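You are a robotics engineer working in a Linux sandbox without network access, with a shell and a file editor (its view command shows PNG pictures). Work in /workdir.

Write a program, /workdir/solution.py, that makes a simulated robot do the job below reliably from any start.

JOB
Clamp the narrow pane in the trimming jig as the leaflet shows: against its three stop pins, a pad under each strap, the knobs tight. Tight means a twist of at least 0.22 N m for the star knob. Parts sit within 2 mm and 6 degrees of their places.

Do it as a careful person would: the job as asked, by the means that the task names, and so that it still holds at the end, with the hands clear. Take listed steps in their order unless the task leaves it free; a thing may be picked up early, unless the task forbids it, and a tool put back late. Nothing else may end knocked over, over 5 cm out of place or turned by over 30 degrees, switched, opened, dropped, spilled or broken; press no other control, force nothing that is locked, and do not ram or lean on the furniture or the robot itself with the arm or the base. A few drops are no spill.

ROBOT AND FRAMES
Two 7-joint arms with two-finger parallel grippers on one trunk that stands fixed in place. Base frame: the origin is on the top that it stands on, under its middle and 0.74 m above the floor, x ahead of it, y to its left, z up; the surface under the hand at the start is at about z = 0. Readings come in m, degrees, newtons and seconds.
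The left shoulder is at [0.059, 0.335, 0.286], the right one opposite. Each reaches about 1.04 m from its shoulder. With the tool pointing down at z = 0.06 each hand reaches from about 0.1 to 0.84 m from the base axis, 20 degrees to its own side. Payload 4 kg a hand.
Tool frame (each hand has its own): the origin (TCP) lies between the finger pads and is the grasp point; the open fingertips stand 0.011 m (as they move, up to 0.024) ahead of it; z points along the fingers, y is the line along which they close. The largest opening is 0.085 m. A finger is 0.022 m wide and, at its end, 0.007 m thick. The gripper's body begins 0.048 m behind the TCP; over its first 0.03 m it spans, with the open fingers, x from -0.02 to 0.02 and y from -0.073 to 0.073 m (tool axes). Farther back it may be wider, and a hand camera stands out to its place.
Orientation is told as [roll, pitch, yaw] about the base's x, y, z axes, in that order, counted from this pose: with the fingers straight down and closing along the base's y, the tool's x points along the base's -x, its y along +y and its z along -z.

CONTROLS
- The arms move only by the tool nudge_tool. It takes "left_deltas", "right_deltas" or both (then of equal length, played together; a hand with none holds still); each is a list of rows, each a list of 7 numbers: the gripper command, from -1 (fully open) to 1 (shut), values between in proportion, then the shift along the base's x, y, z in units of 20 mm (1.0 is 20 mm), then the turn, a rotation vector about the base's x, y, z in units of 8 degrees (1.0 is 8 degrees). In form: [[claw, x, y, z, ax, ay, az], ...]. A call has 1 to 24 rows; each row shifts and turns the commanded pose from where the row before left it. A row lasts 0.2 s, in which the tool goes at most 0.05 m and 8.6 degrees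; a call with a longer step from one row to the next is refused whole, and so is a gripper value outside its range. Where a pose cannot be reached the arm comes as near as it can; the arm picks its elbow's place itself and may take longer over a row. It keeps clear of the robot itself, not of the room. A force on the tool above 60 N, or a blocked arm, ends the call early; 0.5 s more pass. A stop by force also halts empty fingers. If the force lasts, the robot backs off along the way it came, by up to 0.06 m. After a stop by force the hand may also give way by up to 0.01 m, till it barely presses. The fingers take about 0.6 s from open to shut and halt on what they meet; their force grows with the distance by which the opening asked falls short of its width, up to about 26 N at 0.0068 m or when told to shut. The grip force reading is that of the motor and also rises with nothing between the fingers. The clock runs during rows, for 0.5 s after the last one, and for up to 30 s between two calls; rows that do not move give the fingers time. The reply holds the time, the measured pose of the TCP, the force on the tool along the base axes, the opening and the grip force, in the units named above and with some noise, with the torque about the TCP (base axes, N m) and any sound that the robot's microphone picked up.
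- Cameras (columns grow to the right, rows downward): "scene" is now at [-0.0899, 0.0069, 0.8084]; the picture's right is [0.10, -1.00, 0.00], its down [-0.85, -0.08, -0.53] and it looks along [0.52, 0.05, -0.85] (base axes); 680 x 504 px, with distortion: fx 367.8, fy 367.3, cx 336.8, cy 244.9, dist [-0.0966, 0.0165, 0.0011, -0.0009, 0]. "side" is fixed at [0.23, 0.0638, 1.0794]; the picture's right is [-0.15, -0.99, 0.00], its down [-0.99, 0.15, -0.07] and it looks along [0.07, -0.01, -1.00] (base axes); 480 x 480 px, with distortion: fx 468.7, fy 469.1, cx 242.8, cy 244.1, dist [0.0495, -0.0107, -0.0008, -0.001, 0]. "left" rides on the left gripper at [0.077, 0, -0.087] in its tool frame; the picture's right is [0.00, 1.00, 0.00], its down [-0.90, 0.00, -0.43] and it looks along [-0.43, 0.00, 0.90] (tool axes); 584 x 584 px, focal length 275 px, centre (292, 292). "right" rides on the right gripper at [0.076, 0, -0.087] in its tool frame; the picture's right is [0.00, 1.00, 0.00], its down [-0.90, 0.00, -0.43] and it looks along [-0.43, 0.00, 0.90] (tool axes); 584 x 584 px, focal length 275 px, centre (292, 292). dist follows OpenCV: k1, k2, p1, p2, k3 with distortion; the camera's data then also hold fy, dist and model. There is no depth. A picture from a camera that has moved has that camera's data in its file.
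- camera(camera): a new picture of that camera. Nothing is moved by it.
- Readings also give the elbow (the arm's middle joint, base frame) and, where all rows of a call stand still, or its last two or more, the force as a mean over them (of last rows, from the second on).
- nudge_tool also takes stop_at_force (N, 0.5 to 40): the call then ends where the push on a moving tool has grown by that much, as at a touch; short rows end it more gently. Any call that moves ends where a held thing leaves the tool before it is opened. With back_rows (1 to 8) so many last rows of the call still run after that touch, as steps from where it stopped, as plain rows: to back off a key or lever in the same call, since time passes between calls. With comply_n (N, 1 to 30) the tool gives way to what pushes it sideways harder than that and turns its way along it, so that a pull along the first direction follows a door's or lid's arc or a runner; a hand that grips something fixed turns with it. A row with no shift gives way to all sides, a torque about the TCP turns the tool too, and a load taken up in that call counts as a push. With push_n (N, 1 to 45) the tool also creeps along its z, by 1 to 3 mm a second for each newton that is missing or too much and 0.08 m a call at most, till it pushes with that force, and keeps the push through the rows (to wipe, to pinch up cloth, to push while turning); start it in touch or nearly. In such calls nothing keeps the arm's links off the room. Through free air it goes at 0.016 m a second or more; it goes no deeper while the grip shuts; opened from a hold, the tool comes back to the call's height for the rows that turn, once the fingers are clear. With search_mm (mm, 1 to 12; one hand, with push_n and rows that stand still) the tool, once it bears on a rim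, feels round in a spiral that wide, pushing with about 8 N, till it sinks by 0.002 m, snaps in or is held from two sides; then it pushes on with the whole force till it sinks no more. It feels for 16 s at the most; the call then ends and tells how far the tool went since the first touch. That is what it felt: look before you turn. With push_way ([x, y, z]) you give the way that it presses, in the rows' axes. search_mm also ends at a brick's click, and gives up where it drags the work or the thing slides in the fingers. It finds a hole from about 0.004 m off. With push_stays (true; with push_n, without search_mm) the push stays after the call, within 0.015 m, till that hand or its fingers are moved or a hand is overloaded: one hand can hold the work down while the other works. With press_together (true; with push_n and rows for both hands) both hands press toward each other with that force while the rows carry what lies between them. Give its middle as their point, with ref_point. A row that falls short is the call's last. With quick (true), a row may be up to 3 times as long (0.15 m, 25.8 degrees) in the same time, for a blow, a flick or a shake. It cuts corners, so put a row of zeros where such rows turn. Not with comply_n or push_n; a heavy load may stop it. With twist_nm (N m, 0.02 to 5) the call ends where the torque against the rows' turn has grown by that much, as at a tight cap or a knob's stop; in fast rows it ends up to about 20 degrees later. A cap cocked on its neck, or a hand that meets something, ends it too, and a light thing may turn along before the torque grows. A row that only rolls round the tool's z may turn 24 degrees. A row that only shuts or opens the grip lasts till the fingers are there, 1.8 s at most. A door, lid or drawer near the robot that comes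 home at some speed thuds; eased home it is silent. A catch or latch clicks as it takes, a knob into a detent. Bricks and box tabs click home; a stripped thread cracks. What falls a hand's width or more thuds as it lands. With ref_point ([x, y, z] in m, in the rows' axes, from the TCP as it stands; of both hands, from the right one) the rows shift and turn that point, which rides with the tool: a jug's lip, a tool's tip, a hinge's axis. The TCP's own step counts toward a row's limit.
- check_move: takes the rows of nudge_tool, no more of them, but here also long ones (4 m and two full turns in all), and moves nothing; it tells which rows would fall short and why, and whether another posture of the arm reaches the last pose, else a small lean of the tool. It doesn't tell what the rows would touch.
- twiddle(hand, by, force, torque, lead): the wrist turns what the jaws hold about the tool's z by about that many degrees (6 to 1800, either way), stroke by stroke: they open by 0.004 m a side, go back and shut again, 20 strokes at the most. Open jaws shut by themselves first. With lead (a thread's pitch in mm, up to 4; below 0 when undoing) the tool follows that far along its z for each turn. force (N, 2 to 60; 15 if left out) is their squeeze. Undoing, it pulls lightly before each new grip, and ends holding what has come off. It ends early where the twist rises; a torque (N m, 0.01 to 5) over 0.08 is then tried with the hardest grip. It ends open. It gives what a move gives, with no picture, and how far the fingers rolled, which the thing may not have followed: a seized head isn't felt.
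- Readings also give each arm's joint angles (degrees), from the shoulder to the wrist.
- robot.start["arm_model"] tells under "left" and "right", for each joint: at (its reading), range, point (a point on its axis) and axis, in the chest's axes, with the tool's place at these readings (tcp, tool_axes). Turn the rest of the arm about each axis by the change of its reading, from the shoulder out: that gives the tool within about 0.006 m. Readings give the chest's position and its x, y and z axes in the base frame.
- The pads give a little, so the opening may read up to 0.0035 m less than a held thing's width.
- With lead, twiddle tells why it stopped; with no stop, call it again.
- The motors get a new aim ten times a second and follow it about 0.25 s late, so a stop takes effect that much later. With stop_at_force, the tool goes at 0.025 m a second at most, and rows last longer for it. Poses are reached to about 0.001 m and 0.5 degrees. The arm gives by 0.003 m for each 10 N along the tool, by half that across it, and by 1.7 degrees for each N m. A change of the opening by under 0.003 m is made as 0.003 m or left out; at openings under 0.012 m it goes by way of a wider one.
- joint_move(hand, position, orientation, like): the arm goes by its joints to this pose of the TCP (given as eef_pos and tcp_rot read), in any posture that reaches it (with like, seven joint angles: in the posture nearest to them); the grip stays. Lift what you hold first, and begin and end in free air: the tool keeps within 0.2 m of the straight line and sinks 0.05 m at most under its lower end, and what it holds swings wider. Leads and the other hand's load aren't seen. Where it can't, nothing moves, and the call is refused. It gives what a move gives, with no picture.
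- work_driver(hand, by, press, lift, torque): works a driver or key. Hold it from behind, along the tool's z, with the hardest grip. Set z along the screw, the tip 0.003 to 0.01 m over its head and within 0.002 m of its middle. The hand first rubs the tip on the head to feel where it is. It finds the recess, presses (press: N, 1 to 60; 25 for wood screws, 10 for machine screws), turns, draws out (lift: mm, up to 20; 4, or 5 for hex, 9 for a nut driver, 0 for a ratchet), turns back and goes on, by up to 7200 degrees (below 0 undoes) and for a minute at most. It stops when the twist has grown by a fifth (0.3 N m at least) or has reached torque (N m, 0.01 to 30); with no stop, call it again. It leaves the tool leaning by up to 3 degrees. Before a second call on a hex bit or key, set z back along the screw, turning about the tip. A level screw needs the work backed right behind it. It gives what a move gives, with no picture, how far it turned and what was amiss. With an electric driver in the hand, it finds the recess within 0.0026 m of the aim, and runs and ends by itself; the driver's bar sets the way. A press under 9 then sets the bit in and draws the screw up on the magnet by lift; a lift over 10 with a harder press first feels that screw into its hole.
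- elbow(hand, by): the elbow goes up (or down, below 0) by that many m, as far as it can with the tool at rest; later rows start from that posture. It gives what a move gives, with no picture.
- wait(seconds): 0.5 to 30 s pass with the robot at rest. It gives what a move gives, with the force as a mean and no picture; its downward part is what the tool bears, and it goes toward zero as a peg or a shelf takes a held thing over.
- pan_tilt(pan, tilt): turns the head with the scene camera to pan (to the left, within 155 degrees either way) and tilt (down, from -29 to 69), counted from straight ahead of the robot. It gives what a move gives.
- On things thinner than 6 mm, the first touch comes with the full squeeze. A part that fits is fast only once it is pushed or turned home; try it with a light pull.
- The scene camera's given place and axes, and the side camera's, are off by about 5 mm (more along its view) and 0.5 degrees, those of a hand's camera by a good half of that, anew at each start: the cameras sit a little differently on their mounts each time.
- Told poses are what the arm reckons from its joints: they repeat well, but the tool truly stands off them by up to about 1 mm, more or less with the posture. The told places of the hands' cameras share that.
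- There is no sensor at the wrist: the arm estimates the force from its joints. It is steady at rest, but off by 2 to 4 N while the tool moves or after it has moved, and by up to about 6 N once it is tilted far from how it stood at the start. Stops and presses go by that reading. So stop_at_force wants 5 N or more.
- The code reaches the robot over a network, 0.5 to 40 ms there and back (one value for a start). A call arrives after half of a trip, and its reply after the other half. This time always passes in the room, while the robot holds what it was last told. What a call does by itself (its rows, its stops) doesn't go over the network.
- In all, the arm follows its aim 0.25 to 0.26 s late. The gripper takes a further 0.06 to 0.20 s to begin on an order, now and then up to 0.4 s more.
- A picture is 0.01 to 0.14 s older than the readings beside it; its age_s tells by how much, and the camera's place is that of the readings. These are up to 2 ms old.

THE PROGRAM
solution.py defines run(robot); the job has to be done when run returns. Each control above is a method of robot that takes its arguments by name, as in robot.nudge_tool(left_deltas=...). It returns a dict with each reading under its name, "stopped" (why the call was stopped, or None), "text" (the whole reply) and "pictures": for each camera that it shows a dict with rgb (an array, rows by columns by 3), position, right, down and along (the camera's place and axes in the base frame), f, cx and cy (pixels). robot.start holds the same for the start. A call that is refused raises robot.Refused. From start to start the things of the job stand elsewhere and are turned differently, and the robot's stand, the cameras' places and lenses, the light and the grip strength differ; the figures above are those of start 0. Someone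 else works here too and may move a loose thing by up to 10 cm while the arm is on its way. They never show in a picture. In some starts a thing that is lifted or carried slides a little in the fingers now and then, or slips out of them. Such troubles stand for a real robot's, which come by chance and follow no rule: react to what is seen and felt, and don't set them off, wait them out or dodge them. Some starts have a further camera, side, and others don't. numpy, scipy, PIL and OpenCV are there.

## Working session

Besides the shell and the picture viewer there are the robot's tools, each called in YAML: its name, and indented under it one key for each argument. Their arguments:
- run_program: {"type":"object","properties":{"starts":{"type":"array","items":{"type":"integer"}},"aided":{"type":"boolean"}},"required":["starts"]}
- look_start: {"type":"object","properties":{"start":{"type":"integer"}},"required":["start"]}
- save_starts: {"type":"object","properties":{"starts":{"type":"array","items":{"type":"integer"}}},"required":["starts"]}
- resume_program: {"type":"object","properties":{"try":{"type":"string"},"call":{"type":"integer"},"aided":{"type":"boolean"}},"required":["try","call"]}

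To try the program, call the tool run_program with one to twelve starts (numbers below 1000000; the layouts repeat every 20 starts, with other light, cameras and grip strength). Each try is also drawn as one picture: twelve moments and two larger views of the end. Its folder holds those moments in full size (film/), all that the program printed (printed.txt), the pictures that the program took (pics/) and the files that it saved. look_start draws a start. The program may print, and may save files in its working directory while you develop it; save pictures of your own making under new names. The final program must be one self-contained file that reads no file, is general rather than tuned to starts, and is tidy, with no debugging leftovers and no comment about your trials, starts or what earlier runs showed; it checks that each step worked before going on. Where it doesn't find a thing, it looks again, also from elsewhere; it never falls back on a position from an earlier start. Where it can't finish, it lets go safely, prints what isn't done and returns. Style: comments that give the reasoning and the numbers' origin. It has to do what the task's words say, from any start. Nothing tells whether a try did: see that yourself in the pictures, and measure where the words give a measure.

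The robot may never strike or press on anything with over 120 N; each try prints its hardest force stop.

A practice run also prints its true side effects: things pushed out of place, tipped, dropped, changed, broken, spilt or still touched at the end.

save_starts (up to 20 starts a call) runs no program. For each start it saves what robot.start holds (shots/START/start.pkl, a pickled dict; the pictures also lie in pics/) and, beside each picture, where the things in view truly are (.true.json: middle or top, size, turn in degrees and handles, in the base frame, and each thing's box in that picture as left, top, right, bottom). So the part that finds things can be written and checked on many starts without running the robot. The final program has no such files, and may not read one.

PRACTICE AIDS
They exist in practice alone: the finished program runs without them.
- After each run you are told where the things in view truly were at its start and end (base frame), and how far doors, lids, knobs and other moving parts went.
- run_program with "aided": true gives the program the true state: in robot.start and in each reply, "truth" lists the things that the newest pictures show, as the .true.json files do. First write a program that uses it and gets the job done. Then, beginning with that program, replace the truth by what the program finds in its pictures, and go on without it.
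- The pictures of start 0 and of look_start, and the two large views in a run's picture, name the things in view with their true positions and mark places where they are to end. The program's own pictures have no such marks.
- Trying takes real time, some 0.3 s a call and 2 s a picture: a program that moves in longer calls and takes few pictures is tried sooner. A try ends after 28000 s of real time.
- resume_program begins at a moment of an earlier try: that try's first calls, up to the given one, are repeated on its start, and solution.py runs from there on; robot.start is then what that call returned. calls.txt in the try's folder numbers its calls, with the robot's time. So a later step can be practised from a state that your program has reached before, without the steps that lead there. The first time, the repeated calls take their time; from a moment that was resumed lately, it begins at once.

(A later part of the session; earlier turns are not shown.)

```bash
cd /workdir && sed -n 815,915p runs/020_start1029/dev.txt | grep -v '^      \(jig\|cal\|judge\|hop\|load\)' | sed 's/\(star knob\|pin block\) \[[^;]*; //g' | cut -c1-200; sed -n 120,165p runs/020_start1028/dev.txt | grep -v '^      \(jig\|cal\|judge\|hop\|load\)' | sed 's/\(star knob\|pin block\|pad\|strap\|pane\) \[[^;]*; //g' | cut -c1-200
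```

```text
      things: strap UPSIDE DOWN [200.   4.  10.] 0.76/0.88; strap [ 444. -299.   10.] 0.89/0.88
      [pic 142 call 682]
      two views [-0.05  0.05  0.07] 0.87 [ 441.3 -293.2    0.1] 110.5 
      nose 0.89 0.33
      gripped 22.0 [ 0.5 -0.4  1.1]
      [pic 143 call 687]
   put strap in left strap [396.  44.  68.] lean 0 cost 0.7 spare 12
      [pic 144 call 692]
      [pic 145 call 694]
      lowered [-0.29  0.29  0.83] [ 0.  -0.1 -1.3]
      [pic 146 call 703]
      nose 0.79 0.42
== right strap t=1408
   pick strap upside down [200.   4.  10.] left lean 60 cost 10.2 spare 12 None
      [pic 147 call 715]
      things: strap [199.   3.  10.] 0.73/0.81
   pick strap upright [199.   3.  10.] left lean 0 cost 1.0 spare 12 None
      [pic 148 call 719]
      things: strap [199.   3.  10.] 1.00/0.83
      [pic 149 call 722]
      two views [ 0.13 -0.17 -0.27] 0.8 [199.2   9.6  -0.3] 89.8 
      nose 0.38 0.9
Trouble: the strap lies the other way up than it seemed.
== right strap t=1446
      [pic 150 call 726]
      things: strap UPSIDE DOWN [199.   3.  10.] 0.00/0.89
== right strap t=1452
   pick strap upside down [199.   3.  10.] left lean 60 cost 10.6 spare 12 None
      [pic 151 call 730]
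      things: strap UPSIDE DOWN [199.   3.  10.] 0.00/0.89
      [pic 152 call 733]
      two views [0.15 0.18 0.02] 0.73 [199.4   9.8  11.7] 90.3 
      nose nan nan
      gripped 22.0 [-0.5 -3.5  0. ]
      [pic 153 call 738]
   put strap on the bench [200. -20.  52.] lean 50 cost 9.3 spare 12
      [pic 154 call 747]
      things: strap [200.   5.  47.] 0.00/0.50; strap [200. -37.  10.] 0.80/0.80
== right strap t=1490
   pick strap upright [200. -37.  10.] left lean 15 cost 2.7 spare 12 None
      [pic 155 call 751]
      things: strap [200. -36.  10.] 1.00/0.86
   pick strap upright [200. -36.  10.] left lean 0 cost 0.2 spare 12 None
      [pic 156 call 754]
      things: strap [200. -37.  10.] 1.00/0.84
      [pic 157 call 757]
      two views [-0.31  0.23  0.02] 0.76 [199.8 -30.    0. ] 89.8 
      nose 0.77 0.65
      gripped 22.0 [ 2.6 -1.  -2.6]
      [pic 158 call 762]
      lowered [ 0.01 -0.08  2.5 ] [-2.4 -1.1  0.2]
      [pic 25 call 117]
== right stop pin t=192
   pick stop pin on its side [347. -28.   9.] left lean 0 cost 1.7 spare 8 None
      [pic 26 call 120]
      things: stop pin ON ITS SIDE [348. -27.   9.] 0.78/0.86
   pick stop pin on its side [348. -27.   9.] right lean 45 cost 6.7 spare 5 None
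      [pic 27 call 131]
      things: stop pin ON ITS SIDE [346. -26.   9.] 0.78/0.80
   pick stop pin on its side [346. -26.   9.] right lean 0 cost -5.2 spare 12 [ 27.71638598 -11.48050297   0.        ]
      [pic 28 call 135]
      things: stop pin ON ITS SIDE [347. -26.   9.] 0.78/0.70
   pick stop pin on its side [347. -26.   9.] right lean 0 cost 2.2 spare 5 None
      [pic 29 call 138]
      things: stop pin ON ITS SIDE [346. -26.   9.] 0.78/0.73
   pick stop pin on its side [346. -26.   9.] right lean 45 cost 6.7 spare 5 None
      [pic 30 call 142]
      things: stop pin ON ITS SIDE [346. -26.   9.] 0.78/0.78
   pick stop pin on its side [346. -26.   9.] right lean 0 cost -5.1 spare 12 [ 27.71638598 -11.48050297   0.        ]
      [pic 31 call 146]
      things: stop pin ON ITS SIDE [347. -26.   9.] 0.83/0.70
Trouble: the stop pin doesn't stay where it was seen.
== right stop pin t=301
      [pic 32 call 150]
      things: stop pin ON ITS SIDE [347. -26.   9.] 0.78/0.77
```

```bash
cd /workdir; ls; cat build.sh; wc -l dev/p*.py; ls runs | tail -30
```

```text
all.txt
build.sh
dev
dev_010
dev_018
pics
runs
shots
show.py
solution.py
start0
cd /workdir
if [ "$1" = final ]; then cat dev/p[1-8]_*.py | grep -v '# dev$' > solution.py
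elif [ "$1" = stress ]; then cat dev/p[1-9]_*.py dev/stress.py > solution.py
else cat dev/p[1-9]_*.py > solution.py; fi
python3 -c "import ast;ast.parse(open('solution.py').read())"
   216 dev/p1_geom.py
   276 dev/p2_models.py
   463 dev/p3_view.py
    74 dev/p4_arm.py
   142 dev/p5_hand.py
   385 dev/p6_world.py
   212 dev/p7_plan.py
   450 dev/p8_job.py
    35 dev/p9_dev.py
  2253 total
018_start42
018_start43
018_start45
018_start46
018_start47
018_start48
019_start1001
019_start1003
019_start1008
019_start1012
019_start1020
019_start1022
019_start1024
019_start1025
019_start1026
019_start1029
019_start1031
019_start1034
020_start1001
020_start1021
020_start1023
020_start1024
020_start1027
020_start1028
020_start1029
020_start1030
020_start1032
020_start1033
020_start1036
020_start1037
```

```bash
cd /workdir; cat dev/p8_job.py
```

```text
# ----------------------------------------------------------------------------
# The job.
# ----------------------------------------------------------------------------
PASS = 864  # degrees: six strokes on a knob, after which the hand is set anew, as it follows the thread only roughly


class Job:
    def __init__(self, robot):
        self.robot, self.bench = robot, Bench(robot)
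        self.ways = Ways(self.bench)
        self.upset = False  # whether a step broke off, so that a hand may be anywhere
        self.taken = None   # the kind of the part that a hand went for last, till it is put down

    # ---- Finding things ----
    def get_ready(self):
        bench = self.bench
        for hand in bench.hands:
            hand.rise(hand.berth[2] - 15)
        for hand in sorted(bench.hands, key=lambda hand: norm(hand.tool[:3, 3] - hand.berth)):
            self.ways.park(hand)
        bench.jig = None
        for pan in (0, -20, 20):
            view = bench.overview(pan)
            bench.jig = find_jig(view)
            if bench.jig is not None:
                break
        else:
            raise Trouble("the jig isn't to be seen")
        bench.leaflet = find_leaflet(view)
        bench.clutter = find_clutter(view, bench.standing())
        for hand in bench.hands[::-1]:
            if hand.mount is None:
                seen = bench.jig
                self.calibrate(hand)
                view.frame = flat(*(bench.jig - seen)[:2, 3]) @ view.frame
        bench.leaflet = find_leaflet(view)
        bench.notice(view)

    def calibrate(self, hand):
        """A hand's camera sits some 3 mm and 0.3 degrees off its told place.  Seen with the wrist
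        at four turns, the jig stays put only under the camera's true place."""
        bench, traces, tools = self.bench, [], []
        rolls = np.array([135, 45, -45, -135]) * np.sign(hand.roll or 1)
        self.ways.go(*self.ways.overhead([hand], apply(bench.jig, (0, 0, 135)), roll=rolls[0]))
        for roll in rolls:
            hand.glide(hand.aim @ flat(0, 0, 0, roll - hand.roll))
            view = bench.look(hand)
            moves = plane_moves(bench.jig, (20, 1.5), (20, 1.5), (2, 0.7))
            guesses = (best_move(view, JIG, raised(bench.jig, dz), moves)[0] for dz in (-5, 0, 5))
            T, quality = max((fit([view], JIG, T, (5, 5, 5, 1, 1, 1), reaches=(5, 3, 2, 1.2, 1)) for T in guesses),
                             key=lambda found: found[1])
            print("      cal view", T[:3, 3].round(1), round(quality, 2), hand.joints)  # dev
            if quality > 0.5:
                traces.append(Trace(view, JIG, T).match(1))
                tools.append(hand.tool)
                bench.jig = flat(*T[:2, 3], PLATE, heading(T[:, 0]))
        if len(traces) < 3:
            raise Trouble(f"the {hand.side} camera didn't see the jig well enough")

        def poses(x):
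            return inv(tools[0]) @ traces[0].view.frame @ pose(x[:3], x[3:6]), bench.jig @ flat(x[6], x[7], 0, x[8])

        def misfit(x):
            mount, jig = poses(x)
            return np.concatenate([trace.misfit(inv(tool @ mount) @ jig) for tool, trace in zip(tools, traces)])

        x, weight = np.zeros(9), np.concatenate([trace.weight * trace.trust for trace in traces])
        for scale in (20, 3, 0.5, 0.5):
            x = robust_step(misfit, weight, x, (4, 4, 4, 0.5, 0.5, 0.5, 9, 9, 3), scale)
        print("   cal", hand.side, np.r_[poses(x)[0][:3, 3], turn_of(poses(x)[0])].round(3), np.median(np.abs(misfit(x))).round(2), np.r_[poses(x)[1][:3, 3], heading(poses(x)[1][:, 0])].round(3))  # dev
        if np.median(np.abs(misfit(x))) > 0.6:
            raise Trouble(f"the {hand.side} camera's views of the jig don't agree")
        hand.mount, bench.jig = poses(x)

    def look_round(self, hand, wanted):
        """Open the hand, which frees its camera's view, and take in what lies under it."""
        if hand.asked < OPEN:
            hand.grip(OPEN)
        else:
            hand.glide(hand.aim)
        view = self.bench.look(hand)
        self.bench.notice(view, wanted)
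        return view

    def search(self, kind):
        """Look for a missing part: over the jig, from the head, then from the hands all over the bench."""
        bench, missing = self.bench, self.bench.missing(kind)
        x, y = bench.jig[:2, 3]
        places = [(x, y + dy, 250) for dy in (250, -250, 500, -500)] + [(180, y + dy, 250) for dy in (150, -150)]
        round_jig = [(x + dx, y + dy, 150) for dx in (-50, 70) for dy in (-100, 100)]
        for where in [(x, y, 200), 0, 30, -30, *places, *round_jig]:
            if np.ndim(where):
                try:
                    hand, T, joints = self.ways.overhead(bench.hands, where)
                except Trouble:
                    continue
                self.ways.go(hand, T, joints)
                self.look_round(hand, kind)
            else:
                for hand in bench.hands:
                    self.ways.park(hand)
                bench.notice(bench.overview(where))
            if bench.missing(kind) < missing:
                return
        raise Trouble(f"a {kind.name} is nowhere to be seen")

    def inspect(self, seats):
        """Measure parts in the jig from several sides, till each has been seen to sit right.
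        One that never does counts as loose again, or as lost if it wasn't found at all."""
        bench, doubtful, found = self.bench, set(seats), {}
        middle = np.mean([seat.pose[:2, 3] for seat in seats], 0)
        for yaws in ((0, 30, -30), (180, 150, 210), (90, 60, 120), (270, 240, 300)):
            hand, T, joints = self.ways.overhead(bench.hands, apply(bench.jig, (*middle, 125)), yaws)
            self.ways.go(hand, T, joints)
            hand.grip(OPEN)
            view = bench.look(hand)
            for seat, there in bench.judge(view).items():
                found[seat] = there or found.get(seat, False)
                if seat.good:
                    doubtful.discard(seat)
            if not doubtful:
                return
        for seat in doubtful & set(found):
            seat.misplaced = True
            if not found[seat]:
                bench.remove(seat.thing)
        bench.notice(view)

    # ---- Handling ----
    def fetch(self, things, seat):
        """Take one of some things to a seat (with none, out of the way), or a step nearer to that."""
        self.taken = things[0].kind
        thing, stance, view = self.approach(things, seat)
        if stance.drag is None:
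            self.pick(thing, stance, view)
            self.put(stance.hand, seat)
        else:
            self.drag(thing, stance)
        self.taken = None

    def approach(self, things, seat):
        """Bring a hand over one of some things, and plan anew from what it sees there, till the plan stands."""
        bench, hand, view = self.bench, None, None
        for _ in range(6):
            thing, stance = self.choose(things, seat)
            if stance.hand is hand and is_over(hand, stance.tool):
                return thing, stance, view
            hand = stance.hand
            print("   pick", thing.kind.name, thing.rest.name, thing.middle.round(), hand.side, "lean %.0f cost %.1f spare %d" % (lean_of(stance.tool), stance.cost, stance.spare), stance.drag)  # dev
            self.ways.go(hand, backed(stance.tool, HOVER), stance.joints)
            view = self.look_round(hand, thing.kind)
            if thing not in bench.seated():
                things = sorted(bench.loose(thing.kind), key=lambda other: norm(other.middle - thing.middle))
        raise Trouble(f"the {thing.kind.name} doesn't stay where it was seen")

    def drag(self, thing, stance):
        """The rubber of the fingertips holds better on a part than the part does on the bench."""
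        hand = stance.hand
        hand.grip(0)
        hand.glide(raised(stance.tool, 6), stop_at_force=10)
        hand.move(raised(stance.tool, -2), step=4, stop_at_force=TOUCH)
        print("      pressed", (hand.tool - stance.tool)[:3, 3].round(1), hand.reading("wrist_force"))  # dev
        hand.shift(stance.drag, step=3, push_n=7, push_way=[0, 0, -1], stop_at_force=20)
        print("      dragged", (hand.tool - stance.tool)[:3, 3].round(1), hand.reading("wrist_force"))  # dev
        self.bench.remove(thing)
        hand.rise(110)
        self.look_round(hand, thing.kind)

    def pick(self, thing, stance, high):
        """Take up a thing that the hand has just seen in the view high."""
        bench, hand, kind, grasp = self.bench, stance.hand, thing.kind, inv(stance.tool) @ thing.T
        hand.grip(stance.width + stance.spare)
        hand.glide(backed(stance.tool, 25), stop_at_force=10)
        # A second picture from just above it gives its height too, and shows that it is still there.
        views, others = [high, bench.look(hand)], bench.standing(thing)
        T = thing.T  # dev
        thing.refit(views, others, 0.5)
        if thing.quality < 0.5 and thing not in bench.seated():
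            thing.askew = True
            thing.refit(views, others)
        print("      two views", (thing.T - T)[:3, 3].round(2), round(thing.quality, 2), thing.T[:3, 3].round(1), round(heading(thing.T[:, 0]), 1), "ASKEW %.0f" % angle_between(thing.T[:3, 2], EZ) if thing.askew else "")  # dev
        if thing.quality < 0.5:
            bench.remove(thing)
            raise Trouble(f"the {kind.name} isn't where it seemed to be")
        turned, gain = turned_over(thing, views, others) if kind is STRAP else (None, 0)
        if gain > 0.03:
            bench.remove(thing)
            bench.things.append(turned)
            raise Trouble("the strap lies the other way up than it seemed")
        target = thing.T @ inv(grasp)
        if thing.askew:
            target = min((tool for tool, _, _ in grips_on(thing)), default=target,
                         key=lambda tool: norm((tool - target)[:3, 3]) + norm(turn_of(tool @ inv(target))))
            hand.glide(backed(target, 25), stop_at_force=10)
        hand.glide(target, stop_at_force=TOUCH + 2)
        hand.settle(target, (0, 0, tip_reach(stance.width)), 0.6)
        hand.grip(0)
        hand.glide(hand.aim)
        print("      gripped", hand.opening, hand.reading("wrist_force"))  # dev
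        bench.remove(thing)
        if abs(hand.opening - stance.width) > 4:
            raise Trouble(f"the {hand.side} hand missed the {kind.name}")
        hand.load, hand.grasp, hand.width = thing, inv(hand.tool) @ thing.T, hand.opening
        hand.rise(OVER_JIG if bench.on_jig(thing.middle, 30) else CARRY + 4)
        self.check_load(hand)

    def choose(self, things, seat):
        """The first of some things that a hand can get at, and how."""
        if not things:
            raise Trouble("the part is no longer where it was")
        for plan, thing in itertools.product((Planner.pick, Planner.drag), things):
            stance = plan(Planner(self.ways, thing, seat))
            if stance:
                return thing, stance
        raise Trouble(f"no hand can get at the {things[0].kind.name}")

    def check_load(self, hand):
        """See how the load sits in the fingers.  Returns the picture, and whether it has slid.
        One picture hardly tells a shift along its line of sight, so the load is taken to have
        stayed, or else to have sunk straight down, unless another pose fits plainly better."""
        shape = hand.load.kind.shape

        def measure(view, grasp, across=0, down=0, turn=0):
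            tips = flat(*apply(hand.tool, (0, 0, tip_reach(hand.width) - 5)), heading(hand.tool[:, 1]) - 90)
            moves = plane_moves(tips @ pose(turn=(90, 0, 0)), (across, 0.8), (down, 0.8), (turn, 2))
            T, _ = best_move(view, shape, hand.tool @ grasp, moves, blur=1.0)
            T, quality = fit([view], shape, T, (across / 4, 0.5, 1.5, 0, turn / 4, 0.5), tips, reaches=(2, 1.2, 1))
            print("      load", across, down, turn, (inv(tips) @ T @ inv(hand.tool @ hand.grasp) @ tips)[:3, 3].round(2), turn_of(inv(tips) @ T @ inv(hand.tool @ hand.grasp) @ tips).round(1), round(quality, 2))  # dev
            return quality, inv(hand.tool) @ T

        view = self.bench.look(hand)
        options = [measure(view, hand.grasp, *leeway) for leeway in ((0, 0, 0), (0, 15, 0), (10, 15, 24))]
        qualities, grasps = np.array([quality for quality, _ in options]), [grasp for _, grasp in options]
        doubts = np.array([0, 0.08, 0.16])
        if (qualities - doubts).argmax():
            # What lies behind the load may feign its edges, but not from two places.
            hand.glide(raised(hand.aim, 15))
            view = self.bench.look(hand)
            qualities = (qualities + [measure(view, grasp)[0] for grasp in grasps]) / 2
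        best = (qualities - doubts).argmax()
        if best: print("      SLID", best)  # dev
        if qualities[best] < 0.4:
            raise Trouble(f"the {hand.load.kind.name} isn't seen well in the hand")
        hand.grasp = grasps[best]
        return view, best > 0

    def put(self, hand, seat):
        """Put the load into a seat if there is one and the grip suits it, else onto the bench."""
        bench, thing = self.bench, hand.load
        for _ in range(3):
            stance, seated = Planner(self.ways, thing, seat).put(hand)
            print("   put", thing.kind.name, "in " + seat.name if seated else "on the bench", stance.tool[:3, 3].round(), "lean %.0f cost %.1f spare %d" % (lean_of(stance.tool), stance.cost, stance.spare))  # dev
            goal = stance.tool @ hand.grasp
            self.ways.go(hand, raised(stance.tool, OVER_JIG - goal[2, 3] if seated else CARRY + 4), stance.joints)
            hand.glide(hand.aim)
            if not seated or not self.check_load(hand)[1]:
                break
        if seated:
            goal = raised(goal, -seat.drop)
            self.insert(hand, seat, inv(bench.jig) @ goal)
        else:
            # It may have slid down in the fingers; the touch ends the way in any case.
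            hand.glide(raised(stance.tool, 15), stop_at_force=10)
            hand.move(raised(stance.tool, -1), step=4, stop_at_force=TOUCH)
        hand.load = None
        hand.grip(hand.width + min(stance.spare, 8))
        if abs(hand.aim[2, 1]) > 0.2:  # the part leans on the lower finger, which is drawn out from under it
            hand.glide(backed(hand.aim, 30))
        hand.rise(110)
        if seated:
            hand.grip(OPEN)
            seat.thing, seat.misplaced = Thing(thing.kind, thing.kind.rests[0], goal, 1.0, 0.0), False
            seat.puts += 1
            bench.judge(bench.look(hand))
        else:
            bench.things.append(Thing(thing.kind, thing.kind.nearest_rest(goal), goal, 0.5, 200.0))
            self.look_round(hand, thing.kind)

    def insert(self, hand, seat, goal):
        """Lower the load to a pose (jig's frame), all but the last bit, which it drops."""
        bench = self.bench
        # The pane comes down clear of the pins and is then slid against them.
        aside = np.array([2.5, -2.5, 0]) * (seat.kind is PANE)
        goal = pose(aside) @ goal
        hand.glide(raised(bench.jig @ goal @ inv(hand.grasp), seat.entry + 8), stop_at_force=10)
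        jig = bench.refit_jig(self.check_load(hand)[0])
        target = jig @ goal @ inv(hand.grasp)
        hand.glide(raised(target, seat.entry + 2.5), stop_at_force=TOUCH + 2)
        hand.settle(raised(target, seat.entry + 2.5), hand.grasp[:3, 3])

        def lower():
            hand.shift((0, 0, target[2, 3] + seat.drop - hand.tool[2, 3]), step=4, stop_at_force=TOUCH + 1)
            print("      lowered", (apply(hand.tool, hand.grasp[:3, 3]) - apply(target, hand.grasp[:3, 3])).round(2), hand.reading("wrist_force"))  # dev
            return hand.tool[2, 3] - target[2, 3]

        height = lower()
        if seat.kind in (PIN, STRAP, KNOB) and height > seat.entry - 2.5:
            # It stands on the rim of its hole, or on the end of its stud.
            hand.move(hand.aim, still=2, push_n=10, search_mm=3, push_way=[0, 0, -1])
            print("      searched", (apply(hand.tool, hand.grasp[:3, 3]) - apply(target, hand.grasp[:3, 3])).round(2), hand.reading("wrist_force"))  # dev
            height = hand.tool[2, 3] - target[2, 3]
            if height > seat.drop + 2:
                height = lower()
        # Half way in is enough for a pin or a knob: it slides on when the fingers let it go.
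        if height > (seat.entry * 0.55 if seat.kind in (PIN, KNOB) else 4):
            raise Trouble(f"the {seat.name} stands {height:.0f} mm too high")
        if seat.kind is PAD:
            # Nothing guides a pad, so it is set right once more where it is let go.
            hand.settle(raised(target, max(height, seat.drop)), hand.grasp[:3, 3], 0.3)
            print("      settled", (apply(hand.tool, hand.grasp[:3, 3]) - apply(target, hand.grasp[:3, 3])).round(2), hand.reading("wrist_force"))  # dev
        if seat.kind is PANE:
            # 0.7 mm more than the way aside: the pins stand 0.3 mm off, and the arm gives.
            hand.shift(jig[:3, :3] @ aside * -1.28 + 0.6 * EZ * (height > seat.drop + 0.7), step=1, stop_at_force=10)
            hand.shift((0, 0, -1.2))
            print("      against", (apply(hand.tool, hand.grasp[:3, 3]) - apply(target, hand.grasp[:3, 3])).round(2), hand.reading("wrist_force"))  # dev

    def gauge(self, hand, seat):
        """How high a knob stands on its stud, and the jig as this hand sees it."""
        bench = self.bench
        view = bench.look(hand)
        jig = bench.refit_jig(view)
        T = jig @ seat.pose
        moves = np.array([T @ flat(0, 0, z - THREAD, turn) @ inv(T)
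                          for z in np.arange(STRAP_TOP - 2, STUD_TOP, 0.5) for turn in range(0, 60, 4)])
        T, quality = fit([view], KNOB.shape, best_move(view, KNOB.shape, T, moves, blur=1.0)[0], (0.05, 0.05, 3, 0, 0, 10), reaches=(2, 1.2, 1))
        print("      gauge", (inv(jig @ seat.pose) @ T)[:2, 3].round(2), round(T[2, 3] - jig[2, 3], 2), round(quality, 2))  # dev
        if quality < 0.45:
            seat.good = False
            raise Trouble(f"the {seat.name} isn't seen on its stud")
        seat.thing.T = bench.jig @ inv(jig) @ T
        return T[2, 3] - jig[2, 3], jig

    def tighten(self, seat):
        """Run a knob down its stud till it turns no further, and see that it then bears on the strap.
        Clamped pads creep, so no knob is drawn tight before both are within a pass of that."""
        bench, grip = self.bench, KNOB.grips[0]
        above = grip.point[2] - grip.bite + tip_reach(grip.width)
        near = STRAP_TOP + PASS / 360 * PITCH + 0.3
        others_near = all(other.height and other.height < near for other in bench.seats if other.kind is KNOB and other is not seat)
        # The wrist's strokes run 144 degrees from here, about the middle of its range.
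        hand, hover, joints = self.ways.overhead(bench.hands, apply(bench.jig @ seat.pose, (0, 0, above + 30)), roll=-72)
        before, twist, stalls = np.inf, 0, []  # stalls are the twists met since the knob last sank
        for _ in range(10):
            self.ways.go(hand, hover, joints)
            hand.grip(grip.width + 16)
            seat.height, jig = self.gauge(hand, seat)
            stalls = stalls + [twist] if seat.height > before - 0.6 else [twist] * bool(twist)
            # The first stop may come 10 degrees early, so a second one is waited for.  A weak grip
            # slips instead, yet gains some 2 degrees with each stroke, so it gets a third pass.
            if stalls.count(TWIST) == 2 or len(stalls) == 3:
                break
            if seat.height < near <= before < np.inf and not (stalls or others_near):
                hand.rise(130)
                return
            T = pose(apply(jig, (*seat.pose[:2, 3], seat.height + above)) - hover[:3, 3]) @ hover
            hand.glide(T, stop_at_force=10)
            hand.settle(T, (0, 0, 0), 0.5)
            before, twist = seat.height, hand.twiddle(*((PASS / 2, 60) if stalls else (PASS, 15)))
            hand.shift((0, 0, hover[2, 3] - hand.aim[2, 3]))
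        if seat.height > STRAP_TOP + 2 or not stalls:
            raise Trouble(f"the {seat.name} doesn't come down on its strap")
        seat.twist = max(stalls)
        hand.rise(130)

    # ---- The steps ----
    def advance(self, seat):
        """Do the next thing that a seat needs."""
        bench, obstacles = self.bench, self.bench.in_the_way(seat)
        if seat.thing and not (seat.good or seat.misplaced):
            self.inspect([seat])
        elif obstacles:
            wanted = len(obstacles) == 1 and obstacles[0].kind is seat.kind and not seat.thing
            self.fetch(obstacles[:1], seat if wanted else None)
        elif seat.good:
            self.tighten(seat)
        elif seat.thing:
            self.fetch([seat.thing], seat)
        else:
            if not bench.loose(seat.kind):
                self.search(seat.kind)
            self.fetch(bench.loose(seat.kind), seat)

    def recover(self):
        """After a step broke off: get clear, put down what is still held, and look at what happened.
        A part that fell is found first, since it may lie in the way of the next step."""
        bench = self.bench
        for hand in bench.hands:
            if hand.load or not hand.is_parked:
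                hand.call("wait", seconds=1.0)
                hand.aim = hand.tool
                if not hand.load and hand.asked < hand.opening - 1:
                    hand.grip(hand.opening + 8)
                hand.rise(OVER_JIG if hand.load else 130)
                if hand.load:
                    self.put(hand, None)
                else:
                    bench.judge(self.look_round(hand, self.taken))
        kind, self.taken = self.taken, None
        if kind and bench.missing(kind) > 0:
            self.search(kind)

    def work(self):
        bench, ready, troubles = self.bench, False, 0
        # Fifteen steps do the job when all goes well.
        for _ in range(100):
            seat = bench.next_seat()
            print("== %s t=%.0f" % (seat and seat.name, bench.readings["t"]))  # dev
            try:
                if not ready:
                    self.get_ready()
                    ready, self.upset = True, False
                elif self.upset:
                    self.recover()
                    self.upset = False
                elif seat:
                    self.advance(seat)
                else:
                    self.inspect(bench.seats)
                    if not bench.next_seat():
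                        return
            except (Trouble, self.robot.Refused) as trouble:
                print(f"Trouble: {trouble}.")
                self.upset, troubles = True, troubles + 1
                if troubles > 30:
                    return

    def finish(self):
        """Leave the hands empty and clear, and tell how the job stands."""
        for hand in self.bench.hands:
            try:
                if hand.load:
                    hand.aim = hand.tool
                    hand.move(raised(hand.aim, -hand.aim[2, 3]), stop_at_force=TOUCH)
                    hand.load = None
                    hand.grip(hand.opening + 8)
                hand.rise(130)
                self.ways.park(hand)
            except (Trouble, self.robot.Refused) as trouble:
                print(f"Trouble: {trouble}.")
        left = [seat.name + " (not tight)" * seat.good for seat in self.bench.seats
                if not seat.good or (seat.kind is KNOB and (seat.twist or 0) < TIGHT)]
        print("Not done: " + ", ".join(left) + "." if left else "The pane is clamped.")


def run(robot):
    job = Job(robot)
    job.work()
    job.finish()
```

```bash
cd /workdir; cat dev/p6_world.py
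```

```text
# ----------------------------------------------------------------------------
# The bench as it was last seen.
# ----------------------------------------------------------------------------
class Seat:
    """A part's place in the jig.  entry is the height over it at which the part first meets
    the jig, drop the height at which it is let go, and under are the seats that it covers."""

    def __init__(self, name, kind, place, turns, entry, drop, under=()):
        self.name, self.kind, self.pose, self.turns = name, kind, flat(*place), turns
        self.entry, self.drop, self.under = entry, drop, under
        self.thing = None       # the part that is in or near it
        self.good = False       # whether that part was last seen to sit right
        self.misplaced = False  # whether it was seen from several sides not to
        self.puts = 0           # how often a part was put there
        self.height = None      # for a knob that is being screwed down, how high it stands,
        self.twist = None       # and the twist at which it would turn no further
        # A pad creeps 0.5 to 1 mm towards the stud under its strap, so it is put down short of its place.
        self.aim = self.pose @ flat(-0.5 * (kind is PAD), 0)

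    def off(self, T, place):
        """How far a part at T is from a place (jig's frame), as a share of the job's 2 mm and 6 degrees."""
        if self.kind is PANE:
            return max(PANE.shape.placed(T)[0].gap(np.c_[HOLES, [5.0] * 3]).max() - 9, 0) / 2
        local, period = inv(place) @ T, self.kind.rests[0].period
        turn = abs(wrap(heading(local[:, 0]), period)) if period >= 180 else 0
        return max(norm(local[:2, 3]) / 2, turn / 6, angle_between(local[:3, 2], EZ) / 6)

    def holds(self, T, covered):
        """Whether a part at T sits right.  Pins, straps and knobs are held in place by their holes.
        The pane and the pads may yet creep, and are measured within 0.4 mm, so they get only
        half of the leeway for as long as it is easy to put them in again."""
        if self.kind in (PANE, PAD) and not (self.good or covered) and self.puts < 3:
            return self.off(T, self.aim) < 0.5
        return self.off(T, self.pose) < 0.95


def leaflet_steps():
    """The seats in the order of the leaflet."""
    sides = ("left", "right")
    pins = [Seat(f"{name} stop pin", PIN, (*hole, -SHANK), range(0, 360, 30), SHANK, 2.0)
            for name, hole in zip(("end", "left", "right"), HOLES)]
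    pane = Seat("pane", PANE, (0, 0, 0), (0, 180), 20, 0.6)
    pads = [Seat(f"{side} pad", PAD, (0, y, GLASS), (0, 180), 0, 1.0, [pane]) for side, (_, y) in zip(sides, STUDS)]
    straps = [Seat(f"{side} strap", STRAP, (*stud, HEEL), (0,), STUD_TOP - HEEL, 1.2, [pane, pad])
              for side, stud, pad in zip(sides, STUDS, pads)]
    knobs = [Seat(f"{side} star knob", KNOB, (*stud, THREAD), range(0, 360, 30), STUD_TOP - THREAD, 0, [strap, *strap.under])
             for side, stud, strap in zip(sides, STUDS, straps)]
    return [*pins, pane, *pads, *straps, *knobs]


class Bench:
    def __init__(self, robot):
        self.robot = robot
        self.readings = dict(robot.start)
        self.hands = [Hand(side, robot, self.readings) for side in ("left", "right")]
        self.jig = self.leaflet = None
        self.seats = leaflet_steps()
        self.clutter, self.things = [], []  # things are the loose parts

    def other(self, hand):
        return self.hands[hand is self.hands[0]]

    def surroundings(self):
        return (LEAFLET.placed(self.leaflet) if self.leaflet is not None else []) + self.clutter

    def seated(self):
        return [seat.thing for seat in self.seats if seat.thing]

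    def standing(self, but=None):
        """The solids of all that stands on the bench."""
        return ((JIG.placed(self.jig) if self.jig is not None else []) + self.surroundings()
                + [solid for thing in self.things + self.seated() if thing is not but for solid in thing.solids])

    def on_jig(self, point, margin=0.0):
        return JIG.solids[0].gap(apply(inv(self.jig), point) * (1, 1, 0) - 10 * EZ) < margin

    def loose(self, kind):
        """The loose parts of a kind, the surest first."""
        return sorted((thing for thing in self.things if thing.kind is kind), key=lambda thing: -thing.quality - thing.score)

    def missing(self, kind):
        """How many of the parts of a kind that the job needs are nowhere known."""
        return sum(seat.kind is kind and not seat.thing for seat in self.seats) - len(self.loose(kind))

    def in_the_way(self, seat):
        """What has to go before a seat is worked on: loose parts on the jig, and parts that cover it; the topmost first."""
        strays = [thing for thing in self.things if thing.kind is not BLOCK and self.on_jig(thing.middle)]
        return sorted(strays + [cover.thing for cover in self.covers(seat)], key=lambda thing: -thing.middle[2])

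    def remove(self, thing):
        self.things = [other for other in self.things if other is not thing]
        for seat in self.seats:
            if seat.thing is thing:
                seat.thing, seat.good, seat.height, seat.twist = None, False, None, None

    def covers(self, seat):
        """The seats whose parts lie over a seat."""
        return [other for other in self.seats if other.thing and seat in other.under]

    def next_seat(self):
        """The first seat whose part isn't right; once all are, the highest knob that isn't tight.
        What is under a knob that has been screwed on stays as it is."""
        fixed = [under for seat in self.seats if seat.height for under in seat.under]
        open_seats = [seat for seat in self.seats if (seat.kind is KNOB or not seat.good) and seat.twist is None and seat not in fixed]
        return min(open_seats, key=lambda seat: (seat.good, -(seat.height or STUD_TOP)), default=None)

    def floors(self, kind, rest, point):
        """The heights on which a part may stand at a point."""
        if self.on_jig(point):
            # One that slips out of the fingers just over its seat falls into it.
            seats = [seat for seat in self.seats if seat.kind is kind and rest is kind.rests[0] and not seat.thing
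                     and norm((apply(inv(self.jig @ seat.pose), point))[:2]) < 20]
            return list({PLATE, *(PLATE + seat.pose[2, 3] for seat in seats),
                         *(PLATE + GLASS for seat in self.seats if seat.kind is PANE and seat.thing)})
        for block in self.loose(BLOCK):
            local = apply(inv(block.T), point) * (1, 1, 0)
            if rest is PIN.rests[0] and min(norm(local - y * EY) for y in BLOCK_HOLES) < 14:
                return [20 - SHANK]
            if not kind.grey and BLOCK.shape.solids[0].gap(local + 10 * EZ) < 0:
                return [0.0, 20.0]
        return [0.0]

    def look(self, hand=None):
        """A picture from a hand's camera, or from the head's."""
        name = hand.side if hand else "scene"
        blockers = list(TRUNK)
        for each in self.hands:
            if each is hand:
                blockers += [solid.moved(hand.tool) for solid in finger_solids(round(hand.opening)) + [PALM]]
                blockers.append(hand.arm.column)
            else:
                blockers += each.solids()
        view = View(self.robot.camera(camera=name)["pictures"][name], blockers)
        if hand and hand.mount is not None:
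            view.frame = hand.tool @ hand.mount
        return view

    def overview(self, pan):
        """A picture from the head, whose error of place is taken out by the jig, once that is known."""
        self.readings.update(self.robot.pan_tilt(pan=pan, tilt=62))
        view = self.look()
        if self.jig is not None:
            hiding = [solid for thing in self.seated() for solid in thing.solids]
            T, _ = best_move(view, JIG, self.jig, plane_moves(self.jig, (15, 2), (15, 2), (1, 1)), hiding)
            T, quality = fit([view], JIG, T, (5, 5, 0, 0, 0, 1), others=hiding)
            if quality > 0.4:
                view.frame = self.jig @ inv(T) @ view.frame
        return view

    def notice(self, view, wanted=None):
        """Bring the loose things that a picture takes in up to date, taking more pains over the wanted kind."""
        bases, seated = JIG.placed(self.jig), [solid for thing in self.seated() for solid in thing.solids]
        known = self.surroundings() + [solid for hand in self.hands for solid in hand.load_solids()]
        top = view.covered([PLATE_TOP.moved(self.jig)]) & ~view.covered(bases[1:] + seated + view.blockers)
        bare = bare_plate(view, top)
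        for kind in KINDS:
            taken = view.covered(view.blockers + known + [solid for thing in self.seated() if thing.kind is kind for solid in thing.solids])
            if kind.grey:
                taken |= view.covered(bases + seated) & ~top
            taken = cv2.dilate(taken.astype(np.uint8), np.ones((3 + 2 * kind.grey,) * 2, np.uint8)) > 0
            others = known + bases + seated
            found = find_parts(view, kind, taken, view.covered(bases), bare, others, self.floors, self.loose(kind), kind is wanted)
            found = [thing for thing in found if self.credible(thing)]
            for old in self.loose(kind):
                leeway = 0.03 * (old.distance + norm(old.middle - view.eye))
                twin = min(found, key=lambda thing: norm(thing.middle - old.middle), default=None)
                apart = norm(twin.middle - old.middle) if twin else np.inf
                if apart < leeway / 2 and old.distance < 0.6 * twin.distance:
                    found.remove(twin)  # the earlier, nearer sight of it is the better one
                elif apart < 10 + leeway:
                    self.remove(old)
                elif self.plainly_shows(view, old, others):
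                    # A shadow or a neighbour may spoil its patch of colour while its edges still show.
                    old.refit([view], others)
                    if old.quality < 0.75:
                        self.remove(old)
            self.things += found
            (bases if kind is BLOCK else known).extend(solid for thing in self.loose(kind) for solid in thing.solids)
        print("      things:", "; ".join("%s%s%s %s %.2f/%.2f" % (t.kind.name, "" if t.rest is t.kind.rests[0] else " " + t.rest.name.upper(), " ASKEW" * t.askew, t.middle.round(), t.score, t.quality) for t in self.things))  # dev

    def credible(self, thing):
        """True parts mostly fit their edges with a quality over 0.7, look-alikes under 0.6.  Less
        will do with a good patch of colour, or where an earlier picture showed the part too."""
        if any(norm(old.middle - thing.middle) < 6 for old in self.loose(thing.kind)):
            return thing.quality > 0.55
        return thing.quality > np.clip(1.3 - thing.score + 0.1 * thing.askew, 0.5 + 0.1 * thing.askew, 0.75 - 0.05 * thing.askew)

    @staticmethod
    def plainly_shows(view, thing, others):
        """Whether a picture would have shown a thing well, if it were still there."""
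        outline = apply(thing.ground, np.vstack(patch(thing.rest.half, thing.rest.height, 4)))
        sight = thing.middle - view.eye
        return norm(sight[:2]) < view.eye[2] and norm(sight) < 1.5 * thing.distance + 150 and view.sees(outline, others).mean() > 0.8

    def refit_jig(self, view):
        """The jig as a hand sees it from where it is, which takes out the arm's own error."""
        hiding = [solid for thing in self.things + self.seated() for solid in thing.solids]
        hiding += [solid for hand in self.hands for solid in hand.load_solids()]
        T, quality = fit([view], JIG, self.jig, (1, 1, 0.3, 0, 0, 0.2), others=hiding)
        print("      jig", (T[:3, 3] - self.jig[:3, 3]).round(2), round(heading(T[:, 0]), 2), round(quality, 2))  # dev
        return T if quality > 0.25 else self.jig

    def judge(self, view):
        """Measure the seated parts that a picture shows well enough.  Returns, for each of
        their seats, whether the part was found there at all."""
        to_jig, found = self.jig @ inv(self.refit_jig(view)), {}
        view.frame = to_jig @ view.frame
        for seat in self.seats:
            if seat.thing:
                shape, T, others = seat.kind.shape, seat.thing.T, self.standing(seat.thing)
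                bare, trace = Trace(view, shape, T), Trace(view, shape, T, others)
                if bare.weight.sum() < 0.7 * bare.possible or trace.weight.sum() < 0.3 * bare.possible:
                    continue
                turn = 6 * (seat.kind is not PIN)
                spread = (2, 2, 2 * (seat.kind is KNOB), 0, 0, turn)
                T, quality = fit([view], shape, T, spread, others=others, reaches=(2, 1.2, 1))
                if quality < 0.7:
                    wider, _ = best_move(view, shape, T, plane_moves(T, (7, 0.7), (7, 0.7), (2 * turn, 1.5)), others, 1.0)
                    T, quality = max((T, quality + 0.05), fit([view], shape, wider, spread, others=others, reaches=(2, 1.2, 1)),
                                     key=lambda option: option[1])
                if quality < 0.5 and self.covers(seat):
                    continue  # in the shadow of what lies on it, which is judged in its turn
                found[seat] = quality > 0.5
                if found[seat]:
                    seat.thing.T = T
                if found[seat] and seat.kind is STRAP:
                    turned, gain = turned_over(seat.thing, [view], others)
                    seat.thing.doubt += gain
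                    if seat.thing.doubt > 0.25:  # more than one misleading picture gives
                        seat.thing = turned
                seat.good = found[seat] and seat.holds(inv(self.jig) @ seat.thing.T, self.covers(seat))
                print("      judge %s %s %.1f q%.2f off %.2f" % (seat.name, (inv(self.jig @ seat.pose) @ T)[:3, 3].round(1), heading((inv(self.jig) @ T)[:, 0]), quality, seat.off(inv(self.jig) @ T, seat.pose)), "" if seat.good else "NOT GOOD")  # dev
        return found


# ----------------------------------------------------------------------------
# Postures, and ways across the bench.
# ----------------------------------------------------------------------------
SWINGS = np.array([15.0, 5, 25, 35, 50, -5, -15, -25, -40])
CARRY = 55.0  # fingers and loads travel this high: 15 mm over a pin that stands in its block


class Ways:
    def __init__(self, bench):
        self.bench = bench

    def room(self, hand, joints, tools, other_arm, fingers=True):
        """The least gap of an arm, in a row of postures, to the robot's other parts and the leaflet."""
        elbows, wrists, _ = hand.arm.chain(joints)
        shares = np.linspace(0, 1, 8)[:, None, None]
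        links = np.vstack([(elbows + shares * (wrists - elbows)).reshape(-1, 3),
                           (elbows + 0.6 * shares * (hand.arm.shoulder - elbows)).reshape(-1, 3)])
        solids = hand_solids(min(hand.opening, 60)) if fingers else [PALM] + WRIST
        skin = np.vstack([solid.points for solid in solids] + [solid.wire[::3] for solid in WRIST])
        skin = (skin @ tools[:, :3, :3].transpose(0, 2, 1) + tools[:, None, :3, 3]).reshape(-1, 3)
        low, high = np.minimum(skin.min(0), links.min(0)) - 100, np.maximum(skin.max(0), links.max(0)) + 100
        body = [solid for solid in TRUNK + other_arm if (solid.low < high).all() and (solid.high > low).all()]
        if self.bench.leaflet is not None:
            body += LEAFLET.placed(self.bench.leaflet)
        gaps = [min(solid.gap(links).min() - LINK, solid.gap(skin).min()) for solid in body]
        return min(gaps + [hand.arm.column.gap(skin).min(), links[:, 2].min() - LINK - CARRY])

    def posture(self, hand, *targets):
        """The easiest posture at the first of some tool poses that also serves for the others,
        with the other arm parked, and its cost; (None, inf) where there is none.  At the others
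        the fingers are at their work, and it is for the caller to see to their room."""
        options, other = [], self.bench.other(hand)
        other_arm, targets = other.parked or other.solids(), np.array(targets)
        for flipped in (False, True):
            sets = np.array([hand.arm.solve(T, SWINGS, flipped) for T in targets])
            cost = np.max([hand.arm.strain(joints) for joints in sets], 0) + np.abs(SWINGS - 15) / 40
            cost[np.abs(sets - sets[0]).max((0, 2)) > 60] = np.inf
            options += zip(cost, sets.transpose(1, 0, 2))
        for cost, joints in sorted(options, key=lambda option: option[0])[:4]:
            if cost < np.inf:
                room = min(self.room(hand, joints[k:k + 1], targets[k:k + 1], other_arm, k == 0) for k in range(len(targets)))
                # The leaflet's place and the arm's model are each good to 8 mm.
                if room > 15:
                    return joints[0], cost + max(40 - room, 0) / 10
        return None, np.inf

    @staticmethod
    def hops(hand, target, joints, vias):
        """Poses and postures along straight legs, close enough that moving by the joints
        keeps near the line.  The last joint turns evenly, so it never has to pass its end."""
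        start = hand.tool
        line = [start[:3, 3], *vias, target[:3, 3]]
        tilting = angle_between(start[:3, 2], target[:3, 2]) / (len(line) - 1)
        places = [a + (b - a) * k / count for a, b in zip(line, line[1:])
                  for count in [int(max(norm(b - a) / 170, tilting / 35)) + 1] for k in range(1, count + 1)]
        hops = [(start, hand.joints)]
        for k, place in enumerate(places[:-1]):
            wish = hops[-1][1] + (joints - hops[-1][1]) / (len(places) - k)
            axis = unit(start[:3, 2] + (k + 1) / len(places) * (target[:3, 2] - start[:3, 2]))
            T = pose(place, angle_between(-EZ, axis) * unit(np.cross(-EZ, axis))) @ DOWN
            sets = np.vstack([hand.arm.solve(T, SWINGS, flipped) for flipped in (False, True)])
            sets[:, 6] = wish[6]
            cost = hand.arm.strain(sets) + np.abs(sets - wish).sum(1) / 40
            if cost.min() == np.inf:
                return None
            T[:3, :3] = hand.arm.chain(sets[cost.argmin()])[2][0, :3, :3]
            hops.append((T, sets[cost.argmin()]))
        return hops + [(target, joints)]

    def is_free(self, hand, hops, room):
        """Whether the hand, its load and the arm pass everything on these hops, the arm with so much room."""
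        path, tools = [], []
        for (Ta, a), (Tb, b) in zip(hops, hops[1:]):
            shares = np.linspace(0, 1, int(norm(Tb[:3, 3] - Ta[:3, 3]) / 12 + np.abs(b - a).max() / 8) + 2)[:, None]
            joints = a + shares * (b - a)
            T = hand.arm.chain(joints)[2]
            T[:, :3, 3] += (1 - shares) * (Ta[:3, 3] - T[0, :3, 3]) + shares * (Tb[:3, 3] - T[-1, :3, 3])
            path.append(joints)
            tools.append(T)
        path, tools = np.vstack(path), np.vstack(tools)
        skin = [solid.wire[::2] for solid in hand_solids(hand.opening)]
        if hand.load:
            skin += [solid.wire for solid in hand.load.kind.shape.placed(hand.grasp)]
        skin = np.vstack(skin) @ tools[:, :3, :3].transpose(0, 2, 1) + tools[:, None, :3, 3]
        # The ends are where they are; the way between may not come nearer than they do.
        if skin[..., 2].min() < min(CARRY - 5, skin[[0, -1], :, 2].min() - 2):
            return False
        low = skin[skin[..., 2] < 105]
        for solid in self.bench.standing():
            near = low[((low > solid.low - 12) & (low < solid.high + 12)).all(1)]
            if len(near) and solid.gap(near).min() < min(12, solid.gap(skin[[0, -1]]).min() - 1):
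                return False
        other_arm = self.bench.other(hand).solids()
        return self.room(hand, path, tools, other_arm) > min(room, self.room(hand, path[[0, -1]], tools[[0, -1]], other_arm) - 5)

    def travel(self, hand, target, joints):
        """Take a hand through free air to a pose, by the shortest and lowest way that is free."""
        a, b = hand.tool[:3, 3], target[:3, 3]
        level = max(a[2], b[2])
        ways = [[]] + [[(a + b) / 2 * (1, 1, 0) + z * EZ] for z in (level + 15, level + 45)]
        ways += [[np.r_[a[:2], z], np.r_[b[:2], z]] for z in (level + 15, level + 45)]
        ways += [[np.array([x, y, z])] for x in (220.0, 320, 420) for y in np.arange(-700.0, 701, 100) for z in (level + 10, level + 90)]
        ways += [[np.r_[a[:2], z], *via, np.r_[b[:2], z]] for z in (230, 350)
                 for via in [[]] + [[np.array([380, y, z])] for y in (-400, 0, 400)]]
        # A leaning hand may have to back out from beside the leaflet first, or to come in there last.
        out, back = [a - 100 * hand.tool[:3, 2]], [b - 100 * target[:3, 2]]
        ways += [out, back, out + back]
        ways.sort(key=lambda vias: np.linalg.norm(np.diff([a, *vias, b], axis=0), axis=1).sum() + 40 * len(vias))
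        for room, vias in itertools.product((30, 14), ways):
            hops = self.hops(hand, target, joints, vias)
            if hops and self.is_free(hand, hops, room):
                try:
                    for hop in hops[1:]:
                        hand.hop(*hop)
                    return
                except self.bench.robot.Refused:
                    print("      REFUSED", hop[0][:3, 3].round(), hop[1].round())  # dev
                    continue  # the robot knows its body better; another way may suit it
        raise Trouble(f"the {hand.side} arm found no free way to {b.round()}")

    def go(self, hand, target, joints):
        """Travel with the other arm out of the way."""
        self.park(self.bench.other(hand))
        self.travel(hand, target, joints)

    def effort(self, hand, joints):
        """A cost for getting into a posture, more if the arms have to change over."""
        return np.abs(joints - hand.joints).sum() / 400 + (not self.bench.other(hand).is_parked)

    def overhead(self, hands, place, yaws=range(0, 360, 30), roll=None):
        """The easiest downward pose at a place, as (hand, pose, posture); roll sets the last joint."""
        options = []
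        for hand, yaw in itertools.product(hands, yaws):
            T = flat(*place, yaw) @ DOWN
            joints, cost = self.posture(hand, T)
            if joints is not None:
                if roll is not None:
                    sign = hand.arm.signs[6]
                    T, joints = T @ flat(0, 0, 0, roll - sign * joints[6]), np.r_[joints[:6], sign * roll]
                options.append((cost + self.effort(hand, joints), hand, T, joints))
        if not options:
            raise Trouble(f"no hand reaches over {np.round(place)}")
        return min(options, key=lambda option: option[0])[1:]

    def park(self, hand):
        if not hand.is_parked:
            self.travel(*self.overhead([hand], hand.berth))
        hand.parked = hand.solids()
```

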